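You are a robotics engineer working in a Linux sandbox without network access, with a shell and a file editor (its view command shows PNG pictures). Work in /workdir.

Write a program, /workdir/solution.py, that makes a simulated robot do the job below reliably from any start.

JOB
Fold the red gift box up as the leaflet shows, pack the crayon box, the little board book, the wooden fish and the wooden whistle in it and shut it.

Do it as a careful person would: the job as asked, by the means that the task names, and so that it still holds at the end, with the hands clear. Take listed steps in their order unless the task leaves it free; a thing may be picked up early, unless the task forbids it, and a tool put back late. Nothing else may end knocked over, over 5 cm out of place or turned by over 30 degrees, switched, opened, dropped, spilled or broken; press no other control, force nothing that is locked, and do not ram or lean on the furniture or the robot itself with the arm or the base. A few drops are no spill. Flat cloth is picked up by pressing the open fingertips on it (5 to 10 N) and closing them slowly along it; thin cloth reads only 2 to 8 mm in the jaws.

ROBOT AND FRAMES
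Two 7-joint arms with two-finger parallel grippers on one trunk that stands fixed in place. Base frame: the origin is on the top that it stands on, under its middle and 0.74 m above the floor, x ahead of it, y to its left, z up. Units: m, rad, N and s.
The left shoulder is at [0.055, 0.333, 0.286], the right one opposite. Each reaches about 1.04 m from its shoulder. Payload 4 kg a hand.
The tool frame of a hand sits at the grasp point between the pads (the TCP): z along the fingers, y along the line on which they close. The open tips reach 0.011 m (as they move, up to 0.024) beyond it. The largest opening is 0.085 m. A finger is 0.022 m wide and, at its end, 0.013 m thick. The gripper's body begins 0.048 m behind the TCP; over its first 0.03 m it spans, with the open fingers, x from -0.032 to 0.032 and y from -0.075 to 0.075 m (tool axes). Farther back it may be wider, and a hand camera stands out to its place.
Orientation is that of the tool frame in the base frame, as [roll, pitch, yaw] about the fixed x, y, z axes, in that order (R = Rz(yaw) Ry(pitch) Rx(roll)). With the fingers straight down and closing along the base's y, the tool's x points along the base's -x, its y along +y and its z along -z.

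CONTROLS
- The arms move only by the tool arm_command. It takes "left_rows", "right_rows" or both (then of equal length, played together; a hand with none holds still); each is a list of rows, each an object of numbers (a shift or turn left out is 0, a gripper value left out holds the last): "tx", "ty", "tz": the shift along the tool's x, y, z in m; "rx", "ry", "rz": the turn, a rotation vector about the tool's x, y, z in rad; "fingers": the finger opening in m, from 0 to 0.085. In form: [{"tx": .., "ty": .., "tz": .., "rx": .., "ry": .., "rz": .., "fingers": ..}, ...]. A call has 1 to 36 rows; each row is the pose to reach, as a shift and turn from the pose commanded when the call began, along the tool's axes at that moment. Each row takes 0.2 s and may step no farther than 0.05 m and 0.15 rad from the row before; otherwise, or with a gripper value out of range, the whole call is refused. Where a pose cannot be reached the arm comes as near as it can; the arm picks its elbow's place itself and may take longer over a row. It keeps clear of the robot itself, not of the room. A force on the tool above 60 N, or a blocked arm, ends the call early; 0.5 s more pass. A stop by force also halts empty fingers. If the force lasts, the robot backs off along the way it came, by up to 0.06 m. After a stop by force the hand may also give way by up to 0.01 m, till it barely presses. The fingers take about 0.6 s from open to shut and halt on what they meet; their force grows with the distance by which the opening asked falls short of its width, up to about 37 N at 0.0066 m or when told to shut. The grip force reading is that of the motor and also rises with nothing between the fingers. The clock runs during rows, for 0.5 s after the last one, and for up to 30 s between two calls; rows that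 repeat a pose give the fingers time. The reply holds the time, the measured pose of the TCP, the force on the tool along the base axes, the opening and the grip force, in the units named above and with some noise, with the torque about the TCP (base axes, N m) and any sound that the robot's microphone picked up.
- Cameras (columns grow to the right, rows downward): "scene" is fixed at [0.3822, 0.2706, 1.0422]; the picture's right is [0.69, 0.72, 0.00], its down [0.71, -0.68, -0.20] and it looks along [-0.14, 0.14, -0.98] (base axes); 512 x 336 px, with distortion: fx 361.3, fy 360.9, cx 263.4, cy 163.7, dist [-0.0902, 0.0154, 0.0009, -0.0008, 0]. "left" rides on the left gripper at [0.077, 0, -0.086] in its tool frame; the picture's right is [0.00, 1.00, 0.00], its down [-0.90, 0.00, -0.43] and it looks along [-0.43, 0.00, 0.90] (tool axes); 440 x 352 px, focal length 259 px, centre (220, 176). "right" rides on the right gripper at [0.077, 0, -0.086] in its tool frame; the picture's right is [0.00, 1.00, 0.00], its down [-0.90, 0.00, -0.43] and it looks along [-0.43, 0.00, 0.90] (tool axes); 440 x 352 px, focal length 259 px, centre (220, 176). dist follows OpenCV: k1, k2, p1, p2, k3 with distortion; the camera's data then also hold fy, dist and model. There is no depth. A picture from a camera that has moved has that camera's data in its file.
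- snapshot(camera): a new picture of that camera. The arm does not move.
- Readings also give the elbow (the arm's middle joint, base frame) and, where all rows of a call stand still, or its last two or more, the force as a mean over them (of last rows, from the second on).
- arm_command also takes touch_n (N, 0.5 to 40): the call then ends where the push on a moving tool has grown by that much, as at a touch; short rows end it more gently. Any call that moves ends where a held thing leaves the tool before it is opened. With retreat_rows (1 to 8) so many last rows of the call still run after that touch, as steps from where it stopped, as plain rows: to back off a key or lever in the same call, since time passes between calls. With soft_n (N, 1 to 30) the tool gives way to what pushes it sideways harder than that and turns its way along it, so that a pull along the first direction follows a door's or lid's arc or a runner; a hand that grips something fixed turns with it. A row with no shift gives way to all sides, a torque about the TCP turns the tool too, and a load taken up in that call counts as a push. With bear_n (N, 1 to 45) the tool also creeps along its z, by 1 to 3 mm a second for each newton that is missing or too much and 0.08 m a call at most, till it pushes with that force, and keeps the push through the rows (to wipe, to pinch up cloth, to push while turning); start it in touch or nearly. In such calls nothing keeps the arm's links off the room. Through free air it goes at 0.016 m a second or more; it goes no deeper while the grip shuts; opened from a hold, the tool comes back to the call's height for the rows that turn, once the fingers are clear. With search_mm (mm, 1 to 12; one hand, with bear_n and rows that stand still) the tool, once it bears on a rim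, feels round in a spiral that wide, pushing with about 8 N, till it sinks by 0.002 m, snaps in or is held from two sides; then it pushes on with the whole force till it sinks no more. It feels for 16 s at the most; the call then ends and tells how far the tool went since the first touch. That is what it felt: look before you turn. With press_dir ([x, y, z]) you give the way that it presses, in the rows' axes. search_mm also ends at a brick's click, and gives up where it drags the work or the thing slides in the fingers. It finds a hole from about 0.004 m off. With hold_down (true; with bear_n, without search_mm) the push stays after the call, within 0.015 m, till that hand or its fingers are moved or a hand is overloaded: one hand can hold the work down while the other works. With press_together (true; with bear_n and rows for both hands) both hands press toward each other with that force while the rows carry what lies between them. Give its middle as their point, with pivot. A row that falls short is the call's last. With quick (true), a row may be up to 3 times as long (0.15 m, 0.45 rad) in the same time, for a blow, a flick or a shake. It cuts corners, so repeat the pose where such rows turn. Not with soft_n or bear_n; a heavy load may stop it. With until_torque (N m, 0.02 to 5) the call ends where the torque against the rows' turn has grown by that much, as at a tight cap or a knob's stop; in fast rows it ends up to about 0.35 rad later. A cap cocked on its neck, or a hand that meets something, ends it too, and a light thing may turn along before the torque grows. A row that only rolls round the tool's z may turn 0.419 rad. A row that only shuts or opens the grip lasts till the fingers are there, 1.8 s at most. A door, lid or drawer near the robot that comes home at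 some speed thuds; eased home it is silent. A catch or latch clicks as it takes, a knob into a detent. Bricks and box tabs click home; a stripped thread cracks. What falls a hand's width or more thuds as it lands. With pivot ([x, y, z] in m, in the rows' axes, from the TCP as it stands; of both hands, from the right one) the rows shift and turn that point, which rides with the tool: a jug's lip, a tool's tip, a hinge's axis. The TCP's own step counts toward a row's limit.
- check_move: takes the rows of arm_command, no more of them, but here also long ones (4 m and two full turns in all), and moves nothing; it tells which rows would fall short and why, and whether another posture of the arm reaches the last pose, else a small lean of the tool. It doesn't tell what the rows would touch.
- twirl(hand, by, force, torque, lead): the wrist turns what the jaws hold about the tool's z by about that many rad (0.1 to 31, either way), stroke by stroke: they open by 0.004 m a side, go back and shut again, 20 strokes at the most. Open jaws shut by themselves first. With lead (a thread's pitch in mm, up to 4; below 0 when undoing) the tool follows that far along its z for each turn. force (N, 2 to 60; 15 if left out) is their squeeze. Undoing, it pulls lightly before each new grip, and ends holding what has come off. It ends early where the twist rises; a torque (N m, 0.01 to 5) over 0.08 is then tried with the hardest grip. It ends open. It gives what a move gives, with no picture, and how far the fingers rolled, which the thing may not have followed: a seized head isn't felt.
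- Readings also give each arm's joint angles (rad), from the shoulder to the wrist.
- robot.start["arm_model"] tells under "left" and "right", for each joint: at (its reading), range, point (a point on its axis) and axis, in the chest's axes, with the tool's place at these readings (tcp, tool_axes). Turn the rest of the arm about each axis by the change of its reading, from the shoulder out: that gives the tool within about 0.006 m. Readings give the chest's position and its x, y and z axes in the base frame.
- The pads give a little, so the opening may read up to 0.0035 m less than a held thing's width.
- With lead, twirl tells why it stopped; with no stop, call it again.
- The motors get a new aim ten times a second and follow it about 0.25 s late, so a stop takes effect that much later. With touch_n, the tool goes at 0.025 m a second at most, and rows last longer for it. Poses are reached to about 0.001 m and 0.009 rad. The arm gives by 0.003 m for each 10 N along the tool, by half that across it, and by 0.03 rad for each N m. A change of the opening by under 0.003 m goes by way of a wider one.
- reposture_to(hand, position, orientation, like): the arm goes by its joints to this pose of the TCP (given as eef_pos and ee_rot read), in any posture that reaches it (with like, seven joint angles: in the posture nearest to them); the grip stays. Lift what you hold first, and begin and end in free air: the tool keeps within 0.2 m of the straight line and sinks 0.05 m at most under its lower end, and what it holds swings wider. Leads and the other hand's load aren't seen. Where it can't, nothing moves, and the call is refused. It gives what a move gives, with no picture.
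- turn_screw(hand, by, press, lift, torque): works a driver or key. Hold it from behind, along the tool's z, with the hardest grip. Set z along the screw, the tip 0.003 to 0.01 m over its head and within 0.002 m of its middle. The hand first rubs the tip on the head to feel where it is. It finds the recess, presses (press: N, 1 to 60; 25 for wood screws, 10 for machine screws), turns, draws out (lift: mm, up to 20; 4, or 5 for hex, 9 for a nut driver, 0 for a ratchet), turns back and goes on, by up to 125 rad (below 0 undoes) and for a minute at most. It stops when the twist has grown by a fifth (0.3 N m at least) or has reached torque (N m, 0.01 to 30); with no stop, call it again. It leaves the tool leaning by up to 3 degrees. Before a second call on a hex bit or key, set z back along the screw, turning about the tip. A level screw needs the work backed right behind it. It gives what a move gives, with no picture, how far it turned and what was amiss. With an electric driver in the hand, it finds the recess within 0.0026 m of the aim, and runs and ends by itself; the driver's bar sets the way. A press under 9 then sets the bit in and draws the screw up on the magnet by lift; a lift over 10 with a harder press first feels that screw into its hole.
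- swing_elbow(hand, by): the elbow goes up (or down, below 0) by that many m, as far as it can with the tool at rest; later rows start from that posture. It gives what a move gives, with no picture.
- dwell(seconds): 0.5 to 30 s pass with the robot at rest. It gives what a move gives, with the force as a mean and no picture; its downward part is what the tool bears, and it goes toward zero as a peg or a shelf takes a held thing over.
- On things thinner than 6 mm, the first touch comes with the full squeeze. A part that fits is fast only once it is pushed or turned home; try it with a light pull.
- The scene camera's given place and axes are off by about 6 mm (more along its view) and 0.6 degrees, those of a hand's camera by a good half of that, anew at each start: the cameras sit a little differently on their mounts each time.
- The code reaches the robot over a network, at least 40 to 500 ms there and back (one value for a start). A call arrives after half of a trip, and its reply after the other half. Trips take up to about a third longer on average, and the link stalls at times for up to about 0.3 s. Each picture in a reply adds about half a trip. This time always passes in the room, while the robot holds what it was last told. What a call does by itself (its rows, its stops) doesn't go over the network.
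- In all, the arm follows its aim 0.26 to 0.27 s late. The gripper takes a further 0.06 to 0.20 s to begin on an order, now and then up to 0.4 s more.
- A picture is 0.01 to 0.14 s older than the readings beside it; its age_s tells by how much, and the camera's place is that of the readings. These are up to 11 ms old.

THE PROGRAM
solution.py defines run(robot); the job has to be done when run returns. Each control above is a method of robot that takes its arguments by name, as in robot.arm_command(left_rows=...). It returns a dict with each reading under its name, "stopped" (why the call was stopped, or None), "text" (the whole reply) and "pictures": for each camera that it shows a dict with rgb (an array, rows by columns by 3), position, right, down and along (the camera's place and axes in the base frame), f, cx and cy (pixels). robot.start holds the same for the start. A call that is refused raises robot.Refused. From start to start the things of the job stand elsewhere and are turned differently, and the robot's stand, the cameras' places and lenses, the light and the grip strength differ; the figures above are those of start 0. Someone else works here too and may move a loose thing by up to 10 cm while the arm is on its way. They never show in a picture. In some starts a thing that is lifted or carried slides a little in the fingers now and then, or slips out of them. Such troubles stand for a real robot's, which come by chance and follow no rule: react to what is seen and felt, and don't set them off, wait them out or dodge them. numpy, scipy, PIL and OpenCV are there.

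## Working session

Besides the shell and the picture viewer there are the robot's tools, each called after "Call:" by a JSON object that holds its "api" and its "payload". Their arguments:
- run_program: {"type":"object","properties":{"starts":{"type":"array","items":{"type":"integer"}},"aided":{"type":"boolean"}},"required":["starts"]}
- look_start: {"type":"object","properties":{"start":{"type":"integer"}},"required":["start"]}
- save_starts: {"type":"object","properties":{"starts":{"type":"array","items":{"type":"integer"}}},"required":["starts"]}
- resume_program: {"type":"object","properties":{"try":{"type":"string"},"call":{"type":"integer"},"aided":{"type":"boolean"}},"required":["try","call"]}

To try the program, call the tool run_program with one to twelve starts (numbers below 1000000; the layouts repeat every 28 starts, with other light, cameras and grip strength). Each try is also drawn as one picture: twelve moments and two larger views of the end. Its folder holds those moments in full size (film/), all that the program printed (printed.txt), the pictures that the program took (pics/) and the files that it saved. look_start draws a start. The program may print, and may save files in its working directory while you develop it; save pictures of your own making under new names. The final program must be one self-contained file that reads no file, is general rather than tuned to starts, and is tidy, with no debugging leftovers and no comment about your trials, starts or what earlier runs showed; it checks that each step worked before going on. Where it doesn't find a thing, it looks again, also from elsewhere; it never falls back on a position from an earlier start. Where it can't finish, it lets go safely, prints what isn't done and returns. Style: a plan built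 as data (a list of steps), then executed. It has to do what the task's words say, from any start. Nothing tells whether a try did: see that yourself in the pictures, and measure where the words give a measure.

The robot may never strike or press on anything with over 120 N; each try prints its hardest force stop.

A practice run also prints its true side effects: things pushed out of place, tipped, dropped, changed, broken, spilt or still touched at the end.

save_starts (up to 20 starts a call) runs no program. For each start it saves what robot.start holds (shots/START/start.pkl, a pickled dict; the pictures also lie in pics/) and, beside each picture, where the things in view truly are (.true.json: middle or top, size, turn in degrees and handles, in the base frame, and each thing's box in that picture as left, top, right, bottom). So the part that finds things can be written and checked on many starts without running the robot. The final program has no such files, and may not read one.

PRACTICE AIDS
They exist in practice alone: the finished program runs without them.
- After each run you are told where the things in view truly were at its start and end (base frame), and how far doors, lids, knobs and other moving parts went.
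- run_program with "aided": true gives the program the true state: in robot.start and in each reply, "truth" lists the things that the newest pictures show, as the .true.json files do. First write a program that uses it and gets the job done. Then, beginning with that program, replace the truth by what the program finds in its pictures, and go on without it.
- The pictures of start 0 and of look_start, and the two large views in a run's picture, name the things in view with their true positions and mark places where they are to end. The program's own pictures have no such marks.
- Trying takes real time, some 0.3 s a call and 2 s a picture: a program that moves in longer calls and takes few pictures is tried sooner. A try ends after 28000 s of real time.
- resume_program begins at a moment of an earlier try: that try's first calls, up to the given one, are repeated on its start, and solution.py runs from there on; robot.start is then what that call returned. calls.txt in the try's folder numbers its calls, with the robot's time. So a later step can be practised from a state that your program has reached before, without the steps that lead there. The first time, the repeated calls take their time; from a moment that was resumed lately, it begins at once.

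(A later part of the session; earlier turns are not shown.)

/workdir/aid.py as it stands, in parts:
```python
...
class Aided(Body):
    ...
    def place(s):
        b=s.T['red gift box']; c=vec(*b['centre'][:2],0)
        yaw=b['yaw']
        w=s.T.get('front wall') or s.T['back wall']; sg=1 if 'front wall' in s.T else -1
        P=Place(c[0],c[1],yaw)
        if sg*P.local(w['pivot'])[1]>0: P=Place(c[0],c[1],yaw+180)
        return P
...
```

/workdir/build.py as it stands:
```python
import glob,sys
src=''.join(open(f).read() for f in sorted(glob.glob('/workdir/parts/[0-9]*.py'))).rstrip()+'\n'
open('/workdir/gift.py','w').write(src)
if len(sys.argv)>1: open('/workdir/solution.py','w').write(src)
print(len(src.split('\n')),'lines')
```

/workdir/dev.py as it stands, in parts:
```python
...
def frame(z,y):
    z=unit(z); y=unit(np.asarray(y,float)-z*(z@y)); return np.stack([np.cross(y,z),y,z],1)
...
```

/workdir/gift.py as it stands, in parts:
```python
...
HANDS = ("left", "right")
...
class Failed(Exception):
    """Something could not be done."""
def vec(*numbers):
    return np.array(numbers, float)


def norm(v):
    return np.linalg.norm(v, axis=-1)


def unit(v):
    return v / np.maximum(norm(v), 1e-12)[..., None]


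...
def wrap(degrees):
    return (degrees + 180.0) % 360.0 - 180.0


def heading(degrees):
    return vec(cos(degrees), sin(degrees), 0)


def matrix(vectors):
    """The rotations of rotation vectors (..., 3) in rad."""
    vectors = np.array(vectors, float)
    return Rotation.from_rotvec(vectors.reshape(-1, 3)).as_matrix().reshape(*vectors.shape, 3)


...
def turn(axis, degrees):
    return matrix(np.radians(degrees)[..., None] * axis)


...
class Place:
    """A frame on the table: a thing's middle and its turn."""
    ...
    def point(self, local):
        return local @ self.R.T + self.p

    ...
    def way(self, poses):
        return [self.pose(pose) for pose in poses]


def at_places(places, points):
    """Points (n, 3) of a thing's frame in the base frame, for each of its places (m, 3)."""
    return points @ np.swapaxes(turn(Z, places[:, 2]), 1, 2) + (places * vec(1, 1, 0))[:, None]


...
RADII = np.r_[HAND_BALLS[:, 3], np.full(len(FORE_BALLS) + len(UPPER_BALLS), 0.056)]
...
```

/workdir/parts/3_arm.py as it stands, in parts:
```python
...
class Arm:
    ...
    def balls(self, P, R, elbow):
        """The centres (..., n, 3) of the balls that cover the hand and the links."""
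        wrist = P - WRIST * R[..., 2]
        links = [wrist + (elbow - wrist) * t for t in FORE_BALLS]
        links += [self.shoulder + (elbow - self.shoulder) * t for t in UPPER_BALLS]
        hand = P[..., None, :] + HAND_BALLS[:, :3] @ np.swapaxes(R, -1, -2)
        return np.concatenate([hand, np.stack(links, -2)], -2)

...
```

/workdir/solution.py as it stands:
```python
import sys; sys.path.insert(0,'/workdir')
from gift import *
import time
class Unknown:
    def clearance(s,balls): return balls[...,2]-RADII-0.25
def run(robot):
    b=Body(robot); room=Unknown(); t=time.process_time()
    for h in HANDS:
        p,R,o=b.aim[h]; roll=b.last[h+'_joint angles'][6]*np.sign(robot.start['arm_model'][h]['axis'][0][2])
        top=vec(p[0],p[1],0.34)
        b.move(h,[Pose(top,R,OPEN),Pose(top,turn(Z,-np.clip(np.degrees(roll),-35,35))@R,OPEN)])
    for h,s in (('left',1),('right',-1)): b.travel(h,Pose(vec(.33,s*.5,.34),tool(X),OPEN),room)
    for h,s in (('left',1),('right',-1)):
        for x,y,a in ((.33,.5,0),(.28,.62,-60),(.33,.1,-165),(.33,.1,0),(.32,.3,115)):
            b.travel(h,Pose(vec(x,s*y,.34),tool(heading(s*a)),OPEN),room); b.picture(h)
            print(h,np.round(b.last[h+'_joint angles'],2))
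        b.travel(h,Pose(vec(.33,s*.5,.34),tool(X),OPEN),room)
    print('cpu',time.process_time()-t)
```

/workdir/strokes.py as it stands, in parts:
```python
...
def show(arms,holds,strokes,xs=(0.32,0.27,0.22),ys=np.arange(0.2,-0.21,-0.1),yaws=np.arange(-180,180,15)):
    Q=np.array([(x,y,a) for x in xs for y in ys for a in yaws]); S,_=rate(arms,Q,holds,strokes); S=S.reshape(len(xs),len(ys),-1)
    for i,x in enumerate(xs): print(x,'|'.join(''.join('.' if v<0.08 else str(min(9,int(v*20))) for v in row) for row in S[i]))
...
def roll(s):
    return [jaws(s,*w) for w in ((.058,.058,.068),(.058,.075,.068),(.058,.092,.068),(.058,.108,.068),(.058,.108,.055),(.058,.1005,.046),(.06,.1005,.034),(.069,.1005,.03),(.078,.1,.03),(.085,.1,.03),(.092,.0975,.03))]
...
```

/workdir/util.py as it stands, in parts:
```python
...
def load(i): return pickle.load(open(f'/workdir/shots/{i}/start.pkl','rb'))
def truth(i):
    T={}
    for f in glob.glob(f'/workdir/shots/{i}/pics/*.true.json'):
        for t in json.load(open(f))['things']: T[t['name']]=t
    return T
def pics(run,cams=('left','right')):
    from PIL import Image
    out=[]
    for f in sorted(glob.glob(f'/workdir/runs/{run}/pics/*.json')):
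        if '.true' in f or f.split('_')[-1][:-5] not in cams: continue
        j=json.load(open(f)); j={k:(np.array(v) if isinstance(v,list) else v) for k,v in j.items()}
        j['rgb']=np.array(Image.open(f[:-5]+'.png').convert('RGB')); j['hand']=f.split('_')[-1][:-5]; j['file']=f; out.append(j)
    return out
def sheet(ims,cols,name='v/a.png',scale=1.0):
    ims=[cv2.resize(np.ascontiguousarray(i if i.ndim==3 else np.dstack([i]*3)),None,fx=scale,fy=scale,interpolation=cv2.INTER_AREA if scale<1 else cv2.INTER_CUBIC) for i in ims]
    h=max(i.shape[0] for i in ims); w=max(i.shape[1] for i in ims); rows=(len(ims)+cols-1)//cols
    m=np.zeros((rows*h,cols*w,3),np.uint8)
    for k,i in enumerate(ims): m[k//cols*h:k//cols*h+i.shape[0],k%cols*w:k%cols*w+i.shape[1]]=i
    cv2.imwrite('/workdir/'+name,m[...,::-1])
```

View /workdir/v/a.png

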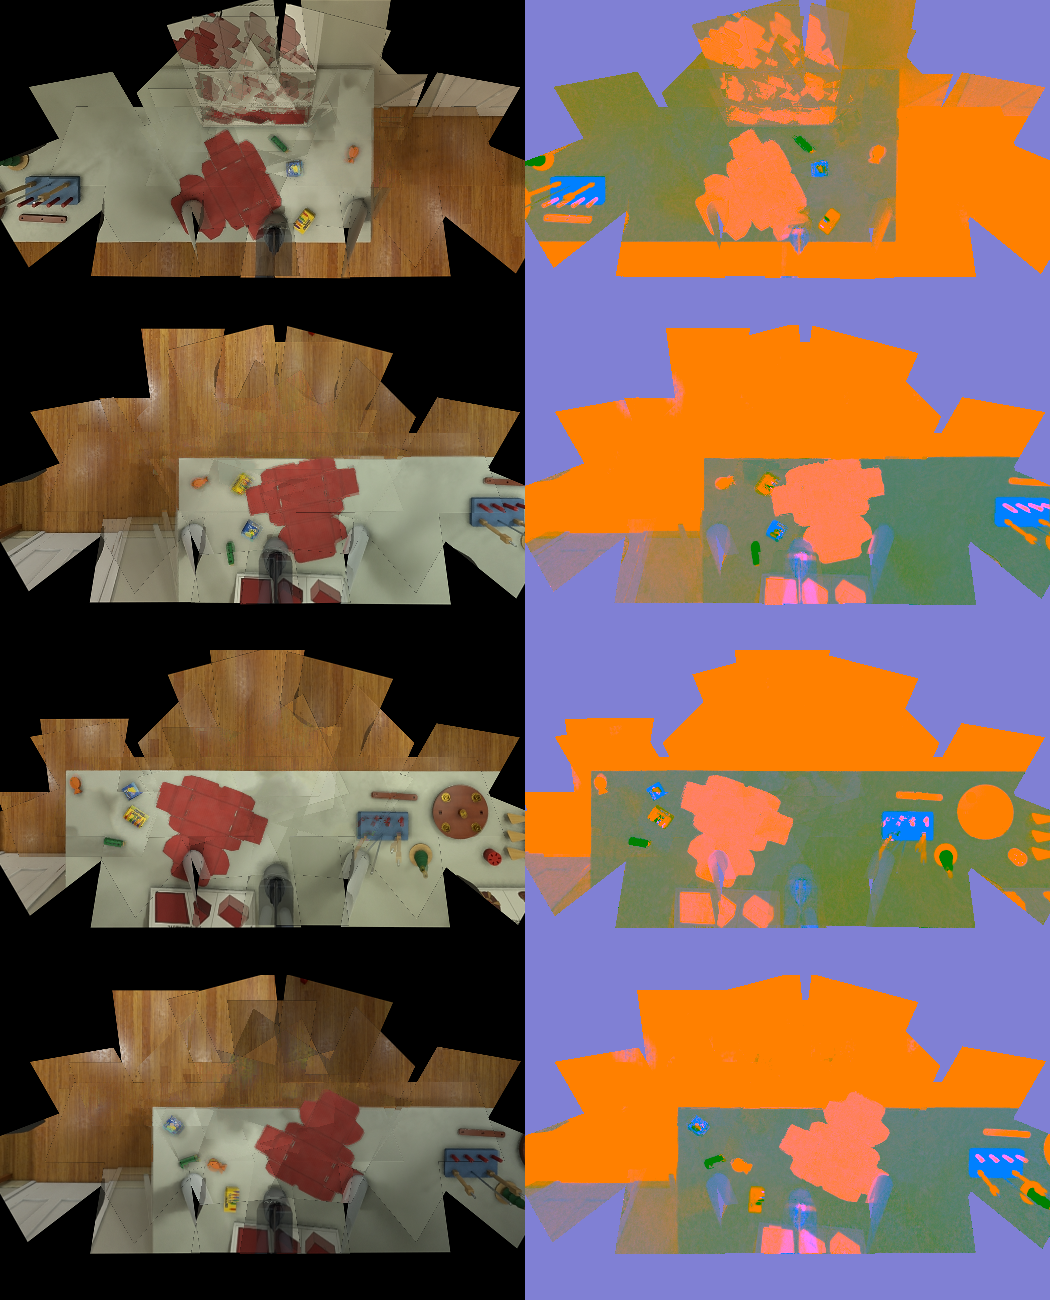

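```bash
cd /workdir && cat > parts/2_card.py <<'EOF'
# ------------------------------------------------------------------------------------------------ the things
THICK = 0.003
SIDES = (1, -1)
Panel = namedtuple("Panel", "parent hinge axis outline")


def card_panels():
    """The flat card in mm: for each panel its parent, a point on its crease, the way it runs from there, its outline."""
    def mirrored(half):
        return half + [(-u, v) for u, v in half[::-1]]

    panels = {
        "base": (None, (0, 0), Y, mirrored([(98.2, -59), (98.2, 59)])),
        "front": ("base", (0, -59), -Y, mirrored([(0.1, -109), (7, -112), (10, -119), (95, -119), (95, -59)])),
        "back": ("base", (0, 59), Y, mirrored([(95, 59), (95, 118)])),
        "lid": ("back", (0, 118), Y, mirrored([(87, 118), (87, 232)])),
        "tuck": ("lid", (0, 232), Y, mirrored([(82, 232), (82, 263), (76, 279), (60, 285)]))}
    ear = [(95, 62), (149, 62), (149, 101), (125, 116), (95, 116)]
    for s in SIDES:
        for name, parent, outline in (
                ("front ear", "front", [(u, -v) for u, v in ear]),
                ("back ear", "back", ear),
                ("wing", "lid", [(87, 120), (112, 131), (129, 150), (137, 170), (137, 210), (87, 228)]),
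                ("outer", "base", [(98.2, -60.5), (157.2, -60.5), (157.2, 60.5), (98.2, 60.5)]),
                ("top", ("outer", s), [(157.2, -56), (164.2, -56), (164.2, 56), (157.2, 56)]),
                ("inner", ("top", s), [(164.2, -56), (222, -53), (222, 53), (164.2, 56)])):
            panels[name, s] = parent, (s * outline[0][0], 0), s * X, [(s * u, v) for u, v in outline]
    return {name: Panel(parent, vec(*hinge, 1.5) / 1000, np.cross(run, Z), np.pad(outline, ((0, 0), (0, 1))) / 1000)
            for name, (parent, hinge, run, outline) in panels.items()}


def rim(outline, spacing):
    """Points along a flat outline, and the outward normal at each."""
    points, normals = [], []
    ahead = np.roll(outline, -1, 0)
    sense = np.sign(np.cross(outline, ahead)[:, 2].sum())
    for a, b in zip(outline, ahead):
        count = int(np.ceil(norm(b - a) / spacing))
        points += [a + (b - a) * (k + 0.5) / count for k in range(count)]
        normals += [sense * np.cross(unit(b - a), Z)] * count
    return np.array(points), np.array(normals)


def surface(outline, spacing):
    """Points spread evenly over a flat outline."""
    low, high = outline.min(0), outline.max(0)
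    counts = np.ceil((high - low)[:2] / spacing).astype(int)
    cells = np.indices(counts).reshape(2, -1).T
    points = low[:2] + (cells + 0.5) / counts * (high - low)[:2]
    inside = [cv2.pointPolygonTest(np.float32(outline[:, :2]), tuple(point), False) >= 0 for point in points]
    return np.pad(points[inside], ((0, 0), (0, 1)))


CARD = card_panels()
CREASES = [name for name in CARD if name != "base"]
RIMS = {name: rim(panel.outline, 0.007) for name, panel in CARD.items()}
SURFACES = {name: surface(panel.outline, 0.02) for name, panel in CARD.items()}


def folded(angles):
    """Each panel's turn and shift in the box's frame, with the creases bent by these angles."""
    bends = matrix([CARD[name].axis * np.radians(angles.get(name, 0.0)) for name in CREASES])
    frames = {"base": (np.eye(3), np.zeros(3))}
    for name, bend in zip(CREASES, bends):
        R, p = frames[CARD[name].parent]
        frames[name] = R @ bend, R @ (CARD[name].hinge - bend @ CARD[name].hinge) + p
    return frames


def card_points(angles, rims=True):
    """Points on the folded card in the box's frame."""
    return np.concatenate([(np.r_[SURFACES[name], RIMS[name][0][::2]] if rims else SURFACES[name]) @ R.T + p
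                           for name, (R, p) in folded(angles).items()])


TOY_HEIGHT = 0.017
Toy = namedtuple("Toy", "hues outline width")


def toy(hues, half):
    """A toy by its range of hues and half of its outline in mm: x along it, y across it, 0 where it is gripped."""
    outline = np.pad(half + [(x, -y) for x, y in half[::-1]], ((0, 0), (0, 1))) / 1000
    return Toy(hues, outline, 2 * outline[:, 1].max())


TOYS = {"crayon box": toy((38, 62), [(-39, 23), (39, 23)]),
        "board book": toy((190, 240), [(-27, 27), (27, 27)]),
        "wooden fish": toy((13, 35), [(-39, 14), (-24, 6), (-12, 15), (2, 18), (15, 15), (27, 4)]),
        "wooden whistle": toy((95, 170), [(-41, 10), (41, 10)])}


EOF
cat > parts/5_sight.py <<'EOF'
# ------------------------------------------------------------------------------------------------ seeing
LENS_DOUBT = vec(0.004, 0.004, 0.005, 0.008, 0.008, 0.008, 0.02)  # a hand camera's shift, turn (rad) and scale


def disk(radius):
    return cv2.getStructuringElement(cv2.MORPH_ELLIPSE, (2 * radius + 1, 2 * radius + 1))


def morph(mask, operation, radius):
    return cv2.morphologyEx(mask.astype(np.uint8), operation, disk(radius)) > 0


class Picture:
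    """A hand camera's picture, its pixels sorted by what they show."""

    def __init__(self, data, lens, robot_balls, robot_radii):
        self.lens, self.position, self.f = lens, vec(*data["position"]), data["f"]
        self.axes, self.centre = np.array([data["right"], data["down"], data["along"]]).T, vec(data["cx"], data["cy"])
        rgb = cv2.GaussianBlur(np.float32(data["rgb"]), (0, 0), 0.7) + 4
        tint = rgb / rgb.mean(-1, keepdims=True)
        pale = (np.ptp(tint, axis=-1) < 0.3) & (rgb.mean(-1) > 70)
        if pale.mean() > 0.03:
            rgb /= np.median(tint[pale], 0).astype(np.float32)
        self.hue, self.saturation, value = np.moveaxis(cv2.cvtColor(rgb, cv2.COLOR_RGB2HSV), -1, 0)
        self.seen = ~self.robot_mask((value < 62) & (self.saturation < 0.35), robot_balls, robot_radii)
        self.floor = self.coloured((14, 45))
        self.plain = (self.saturation < 0.2) & (cv2.morphologyEx(np.log(value), cv2.MORPH_GRADIENT, disk(1)) < 0.13)
        red = (rgb[..., 0] - 2 * rgb[..., 1] + rgb[..., 2]) / rgb.sum(-1) > 0.17
        gaps, _ = ndimage.label(~red)
        self.card = red | (np.bincount(gaps.ravel()) < 500)[gaps]
        beyond = ndimage.distance_transform_edt(~self.card) - ndimage.distance_transform_edt(self.card)
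        self.beyond = cv2.GaussianBlur(beyond - 0.5 * np.sign(beyond), (0, 0), 0.8)

    def robot_mask(self, dark, balls, radii):
        dark[:int(self.centre[1])] = False
        mask = morph(morph(dark, cv2.MORPH_OPEN, 2), cv2.MORPH_DILATE, 9).astype(np.uint8)
        ring = np.array([heading(angle) for angle in range(0, 360, 30)])
        for ball, radius in zip(balls, radii):
            sight = unit(ball - self.position)
            if (ball - self.position) @ self.axes[:, 2] > 1.5 * radius:
                side = unit(np.cross(sight, self.axes[:, 1]))
                outline = self.pixels(ball + 1.15 * radius * ring @ np.array([side, np.cross(sight, side), sight]))
                cv2.fillConvexPoly(mask, np.int32(outline), 1)
        return mask > 0

    def coloured(self, hues):
        return (self.hue > hues[0]) & (self.hue < hues[1]) & (self.saturation > 0.27)

    def pixels(self, points):
        local = ((points - self.position) @ self.axes - self.lens[:3]) @ matrix(self.lens[3:6])
        return self.centre + self.f * (1 + self.lens[6]) * local[..., :2] / np.maximum(local[..., 2:], 1e-3)

    def at(self, image, pixels):
        """A mask's values at pixels, and False outside the picture."""
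        column, row = np.moveaxis(np.round(pixels).astype(int), -1, 0)
        inside = (column >= 2) & (column < image.shape[1] - 2) & (row >= 2) & (row < image.shape[0] - 2)
        return image[row * inside, column * inside] & inside

    def faces(self, place, angles):
        """Each panel's turn and shift in the base frame, for the one of its two faces that this picture shows."""
        faces = {}
        for name, (R, p) in folded(angles).items():
            R, p = place.R @ R, place.point(p)
            faces[name] = R, p + THICK * R[:, 2] * ((self.position - p) @ R[:, 2] > 0)
        return faces

    def silhouette(self, faces):
        mask = np.zeros(self.card.shape, np.uint8)
        for name, (R, p) in faces.items():
            cv2.fillPoly(mask, [np.int32(np.clip(self.pixels(CARD[name].outline @ R.T + p), -4000, 4000) * 16)], 1, shift=4)
        return mask > 0

    def contour(self, place, angles):
        """For each panel, the points of its rim that lie on the card's silhouette and in plain view."""
        faces = self.faces(place, angles)
        outside = ~morph(self.silhouette(faces), cv2.MORPH_CLOSE, 2) & self.seen
        chosen = {}
        for name, (R, p) in faces.items():
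            points, normals = RIMS[name]
            pixels = self.pixels(points @ R.T + p)
            outward = unit(self.pixels((points + 0.001 * normals) @ R.T + p) - pixels)
            chosen[name] = points[self.at(self.seen, pixels - 3 * outward) & self.at(outside, pixels + 2.5 * outward)]
        return chosen

    def errors(self, place, angles, contour):
        """How many pixels the contour's points lie beyond the red that the picture shows."""
        points = np.concatenate([contour[name] @ R.T + p for name, (R, p) in self.faces(place, angles).items()])
        return ndimage.map_coordinates(self.beyond, self.pixels(points).T[::-1], order=1, mode="nearest")


def share(pictures, points, masks):
    """At each point, the share of the pictures with it in view in which it lies on the mask; and their number."""
    hits, views = np.zeros(points.shape[:-1]), np.zeros(points.shape[:-1])
    for picture, mask in zip(pictures, masks):
        pixels = picture.pixels(points)
        hits += picture.at(mask & picture.seen, pixels)
        views += picture.at(picture.seen, pixels)
    return hits / np.maximum(views, 1), views


def search_card(pictures, near, radius, angles):
    """The place within a radius of a point at which the card covers the most red and the least else."""
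    steps = np.arange(-radius, radius + 0.001, 0.02)
    places = np.array([(near[0] + x, near[1] + y, yaw) for x in steps for y in steps for yaw in range(0, 360, 10)])
    red, views = share(pictures, at_places(places, card_points(angles, rims=False)[::2]), [p.card for p in pictures])
    return Place(*places[np.argmax(((red - 0.4) * (views > 0)).sum(1))])


def fit_card(pictures, place, angles, doubts, lenses=(), place_doubt=0.05):
    """Bring the card's silhouette onto the pictures by its place, the angles in doubt and any lenses given.

    Gives the place, the angles and the share of the silhouette that then lies on an edge of the red.
    """
    first = np.r_[place.numbers, [angles.get(name, 0.0) for name in doubts], np.ravel(lenses)]
    doubt = np.r_[place_doubt, place_doubt, 400 * place_doubt, list(doubts.values()), np.tile(LENS_DOUBT, len(lenses))]

    def unpack(offsets):
        numbers = first + offsets * doubt
        for lens, values in zip(lenses, numbers[3 + len(doubts):].reshape(-1, 7)):
            lens[:] = values
        return Place(*numbers[:3]), {**angles, **dict(zip(doubts, numbers[3:]))}

    def errors(offsets):
        state = unpack(offsets)
        return np.concatenate([picture.errors(*state, contour) for picture, contour in zip(pictures, contours)])

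    offsets = np.zeros(len(first))
    for scale in (14, 10, 7, 5, 3.5, 2.5, 2, 1.5, 1.2, 1, 1):
        state = unpack(offsets)
        contours = [picture.contour(*state) for picture in pictures]
        error = errors(offsets)
        slope = np.array([(errors(offsets + step) - error) / 0.01 for step in 0.01 * np.eye(len(first))]).T
        weight = 0.25 / scale / (1 + (error / (1.5 * scale)) ** 2) ** 2
        offsets -= np.linalg.solve(slope.T * weight @ slope + np.eye(len(first)), slope.T * weight @ error + offsets)
    error = errors(offsets)
    return *unpack(offsets), (np.abs(error) < 2.5).sum() / max(len(error), 25)


def grid(low, high, cell, z=0.0):
    """The points (rows along x, columns along y, 3) of a level grid."""
    xs, ys = (np.arange(low[k], high[k], cell) for k in (0, 1))
    return np.stack(np.broadcast_arrays(xs[:, None], ys[None], z), -1)


def stamp(outline, yaw, cell, half):
    """A flat outline, turned, as a mask of 2 * half + 1 cells each way."""
    mask = np.zeros((2 * half + 1, 2 * half + 1), np.uint8)
    corners = (outline @ turn(Z, yaw).T)[:, 1::-1] / cell + half
    return cv2.fillPoly(mask, [np.int32(np.round(corners * 16))], 1, shift=4) > 0


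def search_toy(pictures, name, points, allowed=True, turn_step=5):
    """The place on a grid where a toy's outline is best filled with its colour and ringed with none; and how well."""
    cell = points[1, 0, 0] - points[0, 0, 0]
    colour, views = share(pictures, points, [picture.coloured(TOYS[name].hues) for picture in pictures])
    colour = np.float32(colour * allowed)
    best = -np.inf, None
    for yaw in range(0, 360, turn_step):
        inside = stamp(TOYS[name].outline, yaw, cell, int(0.06 / cell))
        ring = morph(inside, cv2.MORPH_DILATE, int(round(0.009 / cell))) & ~inside
        score = cv2.filter2D(colour, -1, np.float32(inside / inside.sum() - 1.5 * ring / ring.sum()), borderType=cv2.BORDER_CONSTANT)
        if score.max() > best[0]:
            best = score.max(), Place(*points.reshape(-1, 3)[np.argmax(score), :2], yaw)
    return best[::-1]


EOF
python build.py; cat > vt.py <<'EOF'
from gift import *
from util import pics,truth,sheet,load
np.set_printoptions(precision=4,suppress=True,linewidth=200)
POSTS=np.array([(x,y,z) for x,y in ((0,0),(.058,.333),(.058,-.333)) for z in np.arange(0.02,.36,.04)])
def mk(run):
    lens={h:np.zeros(7) for h in HANDS}; raw=pics(run)
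    P=[Picture(d,lens[d['hand']],POSTS,np.full(len(POSTS),.048)) for d in raw]
    for p,d in zip(P,raw): p.rgb=d['rgb']; p.hand=d['hand']
    return P,lens
def draw(p,place,angles,k=2):
    im=cv2.resize(p.rgb,None,fx=k,fy=k,interpolation=cv2.INTER_CUBIC); m=cv2.resize(p.seen.astype(np.uint8),None,fx=k,fy=k)>0; im[~m]=im[~m]//2+np.uint8([0,0,60])
    c=p.contour(place,angles)
    for name,(R,t) in p.faces(place,angles).items():
        for q in p.pixels(c[name]@R.T+t): cv2.circle(im,tuple(np.int32(((q+.5)*k-.5)*8)),8,(0,255,255),-1,cv2.LINE_AA,3)
    return im
EOF
cat > t1.py <<'EOF'
from vt import *
import time
for st in (26,24,0,14,5,20,27):
    t=time.time(); P,lens=mk(f'044_start{st}'); T=truth(st)['red gift box']; t1=time.time()
    pl=search_card(P,vec(*T['centre'])+.033,.12,{}); t2=time.time()
    a,_,q0=fit_card(P,pl,{},{})
    b,_,q=fit_card(P,a,{},{},[lens['left'],lens['right']])
    print(st,T['centre'][:2],T['yaw'],pl.numbers,a.numbers,b.numbers,'q %.2f %.2f'%(q0,q),'t %.1f %.1f %.1f'%(t1-t,t2-t1,time.time()-t2)); print('   ',lens['left'],lens['right'])
    if st==26: sheet([draw(P[i],b,{}) for i in (5,6)],2)
EOF
python t1.py
```

```text
634 lines
26 [0.162, 0.135] 28.0 [ 0.175  0.128 30.   ] [ 0.1598  0.1361 27.3503] [ 0.1597  0.1361 27.4773] q 0.91 0.99 t 1.6 3.1 5.7
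    [ 0.0011 -0.0018 -0.0015 -0.0062 -0.0007  0.0029 -0.0018] [ 0.0035 -0.0009  0.0019 -0.005   0.0044 -0.0048  0.0047]
24 [0.237, -0.106] 101.0 [  0.25   -0.113 100.   ] [  0.2347  -0.1079 101.1448] [  0.236   -0.1068 101.4593] q 0.63 1.00 t 1.4 3.3 6.0
    [-0.0003 -0.002  -0.0022  0.0001  0.0006  0.0005 -0.0072] [-0.0024  0.0039  0.0034 -0.006   0.0053  0.0033 -0.0052]
0 [0.251, 0.256] 70.0 [ 0.244  0.249 70.   ] [ 0.2496  0.2554 70.3533] [ 0.2485  0.2557 70.5148] q 0.93 0.98 t 1.4 2.8 5.4
    [ 0.0006 -0.0009  0.0007 -0.0046 -0.0039 -0.0034  0.004 ] [ 0.0023 -0.0011 -0.001  -0.0016 -0.0027  0.0008 -0.0012]
14 [0.156, -0.137] -117.0 [   0.149   -0.124 -120.   ] [   0.1559   -0.1406 -117.6243] [   0.156    -0.1385 -117.0823] q 0.68 0.99 t 1.2 2.9 5.6
    [-0.0022 -0.0028  0.0016  0.0014  0.0013 -0.0046 -0.0087] [ 0.002   0.0002  0.003  -0.0096  0.003  -0.0096 -0.0031]
5 [0.292, 0.297] -45.0 [  0.285   0.31  -50.   ] [  0.2921   0.2973 -45.0977] [  0.2928   0.2978 -44.7418] q 0.77 0.98 t 1.3 2.8 5.4
    [-0.0001 -0.0015  0.0019 -0.0059  0.0053 -0.0019  0.0087] [-0.0003 -0.0008 -0.0013 -0.0004  0.0088  0.005   0.0144]
20 [0.182, -0.143] -167.0 [   0.175   -0.15  -170.   ] [   0.1796   -0.1452 -166.7574] [   0.18     -0.1447 -166.7613] q 0.63 1.00 t 1.2 2.7 5.1
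    [ 0.0026  0.0015 -0.0034 -0.0025  0.0064  0.0052 -0.0033] [ 0.     -0.001  -0.0073 -0.0056 -0.     -0.0015 -0.0103]
27 [0.174, -0.157] 9.0 [ 0.167 -0.164 10.   ] [ 0.1742 -0.1558  8.9051] [ 0.1736 -0.1564  8.9599] q 0.92 1.00 t 1.3 3.2 4.8
    [ 0.0008 -0.002  -0.0003 -0.0048  0.0029  0.0036 -0.0053] [ 0.003  -0.0015 -0.0004 -0.0012 -0.0014 -0.0011 -0.0029]
```

View /workdir/v/a.png

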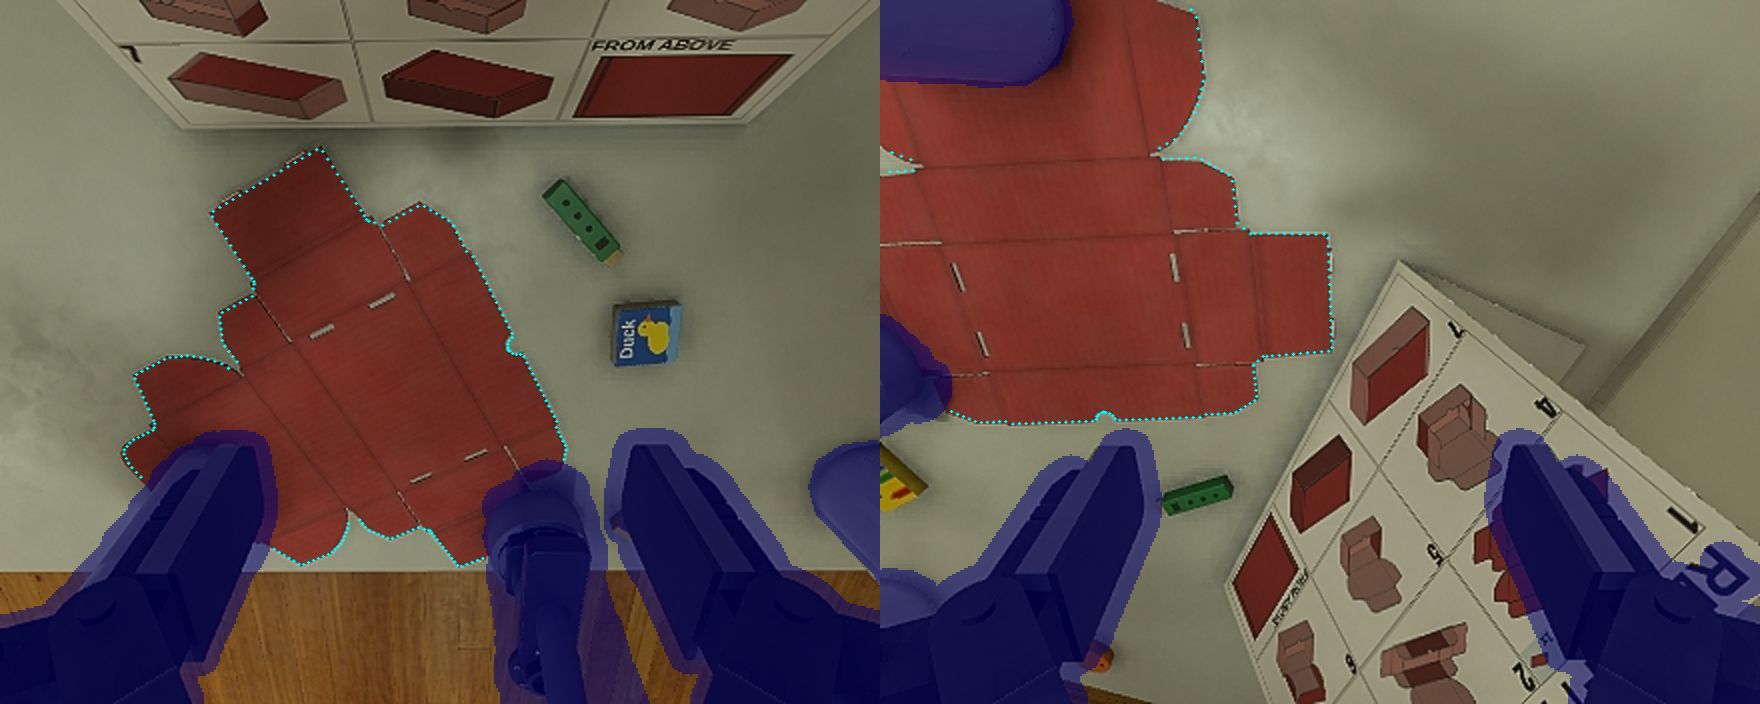

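```bash
cd /workdir && cat > t1.py <<'EOF'
from vt import *
import pickle
G=grid((-.24,-.135),(.24,.3),.0005,THICK); acc=np.zeros(G.shape); n=np.zeros(G.shape[:2]); red=n.copy(); out={}
for st in (26,24,0,14,5,20,27):
    P,lens=mk(f'044_start{st}'); T=truth(st)['red gift box']
    b,_,q=fit_card(P,Place(*T['centre'][:2],T['yaw']),{},{},[lens['left'],lens['right']]); out[st]=(b.numbers,lens)
    for p in P:
        W=b.point(G); px=p.pixels(W); ok=p.at(p.seen,px)&(norm(W-p.position)<.5); px=np.float32(px)
        acc+=cv2.remap(p.rgb,px[...,0],px[...,1],cv2.INTER_CUBIC)*ok[...,None]; n+=ok; red+=ok*(cv2.remap(np.float32(p.beyond),px[...,0],px[...,1],cv2.INTER_LINEAR)<0)
pickle.dump((acc/np.maximum(n,1)[...,None],red/np.maximum(n,1),out),open('v/avg.pkl','wb'))
EOF
python t1.py; cat > t2.py <<'EOF'
from vt import *
import pickle
im,red,_=pickle.load(open('v/avg.pkl','rb'))
h=(red[480:]+red[480:0:-1])/2
c=max(cv2.findContours(np.uint8(h>.5),cv2.RETR_EXTERNAL,cv2.CHAIN_APPROX_NONE)[0],key=len); a=cv2.approxPolyDP(c,1.2,True)[:,0]
print([(float(u/2),float(v/2-135)) for v,u in a])
im=np.uint8(im[400:]); k=1.5; im=cv2.resize(im,None,fx=k,fy=k)
for name,p in CARD.items(): cv2.polylines(im,[np.int32(np.c_[(p.outline[:,1]+.135)*2000*k,(p.outline[:,0]+.04)*2000*k]*8)],True,(0,255,255),1,cv2.LINE_AA,3)
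sheet([im],1)
EOF
python t2.py
```

```text
[(15.0, -118.0), (93.0, -118.0), (100.0, -115.5), (115.5, -115.0), (126.5, -113.5), (145.5, -103.0), (148.5, -100.0), (149.5, -89.5), (149.5, -71.0), (148.0, -66.5), (144.5, -63.0), (145.0, -62.0), (149.0, -60.5), (155.5, -60.0), (159.5, -57.0), (163.5, -55.5), (217.0, -53.5), (220.0, -51.5), (221.5, -43.5), (222.0, -21.5), (221.0, -13.5), (221.0, 26.5), (222.0, 42.5), (221.0, 44.5), (220.5, 50.5), (218.5, 52.0), (213.0, 53.0), (204.0, 52.5), (187.0, 54.0), (161.0, 54.5), (155.5, 58.5), (146.0, 60.0), (145.0, 62.0), (148.0, 65.5), (149.5, 71.5), (149.0, 97.5), (148.0, 99.5), (126.5, 111.5), (119.0, 113.0), (98.5, 114.0), (90.0, 118.0), (89.0, 119.5), (91.5, 122.5), (102.5, 126.5), (110.0, 132.0), (121.0, 144.0), (129.5, 156.5), (136.5, 171.5), (136.5, 204.5), (136.0, 206.5), (132.0, 209.5), (92.5, 223.0), (88.0, 226.5), (87.0, 230.5), (82.5, 234.5), (82.0, 236.0), (82.0, 262.0), (80.5, 270.5), (74.5, 279.0), (68.5, 283.0), (62.5, 284.5), (42.0, 285.5), (39.5, 284.5), (0.0, 284.5), (0.0, -107.5), (6.5, -109.5), (12.0, -116.5)]
```

View /workdir/v/a.png

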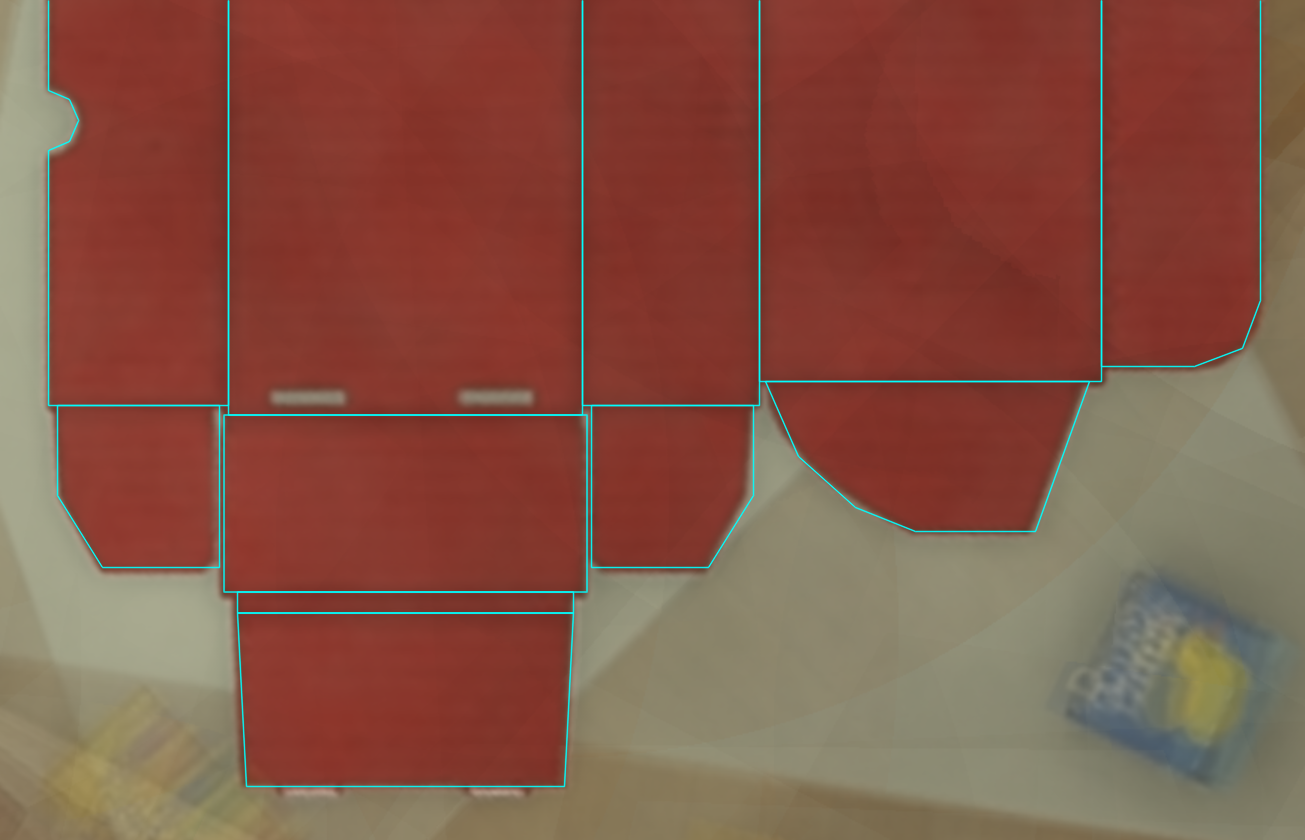

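```bash
cd /workdir && python - <<'EOF'
s=open('parts/2_card.py').read()
s=s.replace("[(0.1, -109), (7, -112), (10, -119), (95, -119), (95, -59)]","[(0.1, -107), (7, -109), (13, -117.4), (95, -117.4), (95, -59)]")
s=s.replace("[(82, 232), (82, 263), (76, 279), (60, 285)]","[(82, 232), (82, 268), (74.5, 280), (63, 285.3)]")
s=s.replace("[(95, 62), (149, 62), (149, 101), (125, 116), (95, 116)]","[(95, 62), (149.5, 62), (149.5, 99.5), (126, 113.5), (95, 115)]")
s=s.replace("[(87, 120), (112, 131), (129, 150), (137, 170), (137, 210), (87, 228)]","[(87, 121), (104, 128), (121, 144.5), (136.7, 171), (136.7, 208.5), (87, 226)]")
s=s.replace("(98.2, -60.5), (157.2, -60.5), (157.2, 60.5), (98.2, 60.5)","(98.2, -59.5), (157.2, -59.5), (157.2, 59.5), (98.2, 59.5)")
s=s.replace("[(157.2, -56), (164.2, -56), (164.2, 56), (157.2, 56)]","[(157.2, -55), (164.2, -55), (164.2, 55), (157.2, 55)]")
s=s.replace("[(164.2, -56), (222, -53), (222, 53), (164.2, 56)]","[(164.2, -55), (221.3, -53), (221.3, 53), (164.2, 55)]")
open('parts/2_card.py','w').write(s)
EOF
cat > parts/6_room.py <<'EOF'
# ------------------------------------------------------------------------------------------------ the room
TABLE_DEPTH = 0.70  # from the table's free side to the side along the wall
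TALL = 0.28  # whatever else stands on the table is taken to be this high
CELL = 0.01


class Room:
    """The table, the wall behind it, what else stands on it, and the things of the job."""

    def __init__(self, posts):
        self.posts, self.points = posts, grid((-0.6, -1.3), (1.1, 1.3), CELL)
        self.sides, self.things = [], None
        self.apart = np.zeros(self.points.shape[:2])

    def outline_table(self, pictures):
        """The table's sides as (outward normal, distance): those where the floor shows, and the far one."""
        floor = share(pictures, self.points, [picture.floor for picture in pictures])[0] > 0.35
        plain = share(pictures, self.points, [picture.plain for picture in pictures])[0] > 0.5
        brink = floor & morph(plain & ~floor, cv2.MORPH_DILATE, 2) & morph(~floor, cv2.MORPH_DILATE, 1)
        slope = unit(np.stack(np.gradient(ndimage.gaussian_filter(1.0 * floor - plain, 2)), -1))[brink]

        def longest(angles, depth):
            best = 0, None, None
            for angle in angles:
                out = heading(angle)
                at = np.sort(self.points[brink][slope @ out[:2] > 0.8] @ out)
                at = at[(at > (self.posts @ out).max() + 0.02) & (at < (self.posts @ out).min() + depth)]
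                votes = np.searchsorted(at, at + 1.5 * CELL) - np.arange(len(at))
                if len(at) and votes.max() > best[0]:
                    best = votes.max(), angle, at[np.argmax(votes)]
            return best

        votes, angle, distance = longest(np.arange(0, 360, 0.5), TABLE_DEPTH)
        if votes < 25:
            raise Failed("the table's edge was not seen")
        self.sides = [(heading(angle + 180), TABLE_DEPTH - distance), (heading(angle), distance)]
        ends = [longest([angle + side], np.inf) for side in (90, -90)]
        self.sides += [(heading(angle), distance) for votes, angle, distance in ends if votes > 15]

    def find_others(self, pictures, ours):
        """Mark where the table is not seen to be bare, except at the points of the job's own things."""
        plain, views = share(pictures, self.points, [picture.plain | picture.floor & False for picture in pictures])
        from_posts = norm(self.points[:, :, None] - self.posts).min(-1)
        bare = (plain > 0.5) | (from_posts < 0.075) | (views == 0) & (from_posts < 0.16) | (self.inside(self.points) < 0.025)
        bare |= cKDTree(ours[:, :2]).query(self.points[..., :2], distance_upper_bound=0.03)[0] < 0.025
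        blobs, _ = ndimage.label(~bare, np.ones((3, 3)))
        others = morph(~bare & (np.bincount(blobs.ravel()) > 5)[blobs], cv2.MORPH_CLOSE, 4)
        self.apart = CELL * ndimage.distance_transform_edt(~others)

    def inside(self, points):
        """How far points lie inside the table's outline."""
        return np.min([distance - points @ out for out, distance in self.sides], 0)

    def from_others(self, points):
        """How far points are from the wall and from whatever is no part of the job."""
        cells = (points[..., :2] - self.points[0, 0, :2]) / CELL
        level = ndimage.map_coordinates(self.apart, cells.reshape(-1, 2).T, order=1, mode="nearest").reshape(cells.shape[:-1])
        distance = np.hypot(level, np.maximum(points[..., 2] - TALL, 0))
        return np.minimum(distance, self.sides[0][1] - points @ self.sides[0][0]) if self.sides else distance

    def clearance(self, balls):
        """How far each ball of an arm is from the table and all that is on it."""
        distance = np.minimum(self.from_others(balls), balls[..., 2])
        if self.things is not None:
            low = balls[..., 2] < self.things.maxes[2] + 0.1
            distance[low] = np.minimum(distance[low], self.things.query(balls[low], distance_upper_bound=0.1)[0])
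        return distance - RADII


EOF
sed -i 's/picture.plain | picture.floor & False for/picture.plain for/' parts/6_room.py
python build.py; cat > t1.py <<'EOF'
from vt import *
import time
ims=[]
NAMES=dict(zip(TOYS,('crayon box','little board book','wooden fish','wooden whistle')))
for st in (26,24,0,14,5,20,27):
    P,lens=mk(f'044_start{st}'); T=truth(st); B=T['red gift box']
    b,_,q=fit_card(P,Place(*B['centre'][:2],B['yaw']),{},{},[lens['left'],lens['right']]); t=time.time()
    R=Room(np.array([(0,0,0),(.058,.333,0),(.058,-.333,0)])); R.outline_table(P)
    print(st,(b.local(vec(*B['centre']))*1000).round(1)[:2],[(round(float(np.degrees(np.arctan2(o[1],o[0])))),round(float(d),3)) for o,d in R.sides])
    ours=[b.point(card_points({}))]; G=grid((-.25,-1),(.75,1),.004,.014); ok=R.inside(G)>0; o=''
    for name in TOYS:
        pl,sc=search_toy(P,name,G,ok,10); ours.append(pl.point(surface(TOYS[name].outline,.008)))
        o+=f' {sc:.2f} {(pl.local(vec(*T[NAMES[name]]["centre"]))*1000).round()[:2]} {wrap(pl.numbers[2]-T[NAMES[name]]["yaw"]):.0f} |'
    R.find_others(P,np.concatenate(ours)); print('   ',o,'t %.1f'%(time.time()-t))
    pl,v=share(P,R.points,[p.plain for p in P]); im=np.uint8(np.dstack([pl*200]*3)); im[v==0]=(0,0,70); im[R.inside(R.points)<0]//=2; im[R.apart==0,0]=255
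    ims.append(im[::-1,::-1])
sheet(ims,3,scale=1.7)
EOF
python t1.py
```

```text
703 lines
26 [ 0.7 -1. ] [(0, 0.63), (180, 0.07), (-90, 0.39)]
     0.32 [11. -8.] 17 | 0.53 [3. 1.] -5 | 0.67 [-8.  2.] -1 | 0.66 [ 1. -1.] -175 | t 4.6
24 [0.4 0.1] [(180, 0.33), (0, 0.37), (90, 0.39)]
     0.42 [1. 5.] -175 | 0.41 [-2. -2.] -169 | 0.66 [-6.  2.] 0 | 0.84 [-7.  0.] -179 | t 4.8
0 [ 1.1 -1.1] [(180, 0.28), (0, 0.42), (90, 0.84)]
     0.41 [-0.  4.] -176 | 0.53 [3. 1.] 0 | 0.67 [-7. -1.] 3 | 0.65 [ 3. -0.] -180 | t 4.1
14 [-0.5 -0.3] [(180, 0.33), (0, 0.37), (90, 0.5)]
     0.44 [-11.  -2.] 2 | 0.50 [ 2. -2.] 179 | 0.59 [-8. -1.] 2 | 0.70 [-5.  1.] -179 | t 4.2
5 [-0.1 -0.2] [(180, 0.23), (0, 0.47), (90, 0.89), (-90, 1.21)]
     0.51 [ 2. -2.] -1 | 0.80 [ -84. 1728.] 134 | 0.76 [-8.  1.] 4 | 0.72 [ 3. -1.] -2 | t 4.1
20 [-1.6 -0.6] [(180, 0.33), (0, 0.37), (90, 0.39)]
     0.41 [ 2. -2.] 0 | 0.57 [5. 0.] -1 | 0.62 [-6. -0.] 0 | 0.54 [6. 1.] 5 | t 4.4
27 [-0.4 -0.1] [(180, 0.32), (0, 0.38), (90, 0.39)]
     0.46 [-1.  9.] -179 | 0.55 [-0.  1.] -92 | 0.68 [-9. -0.] -3 | 0.64 [-8. -0.] -179 | t 3.7
```

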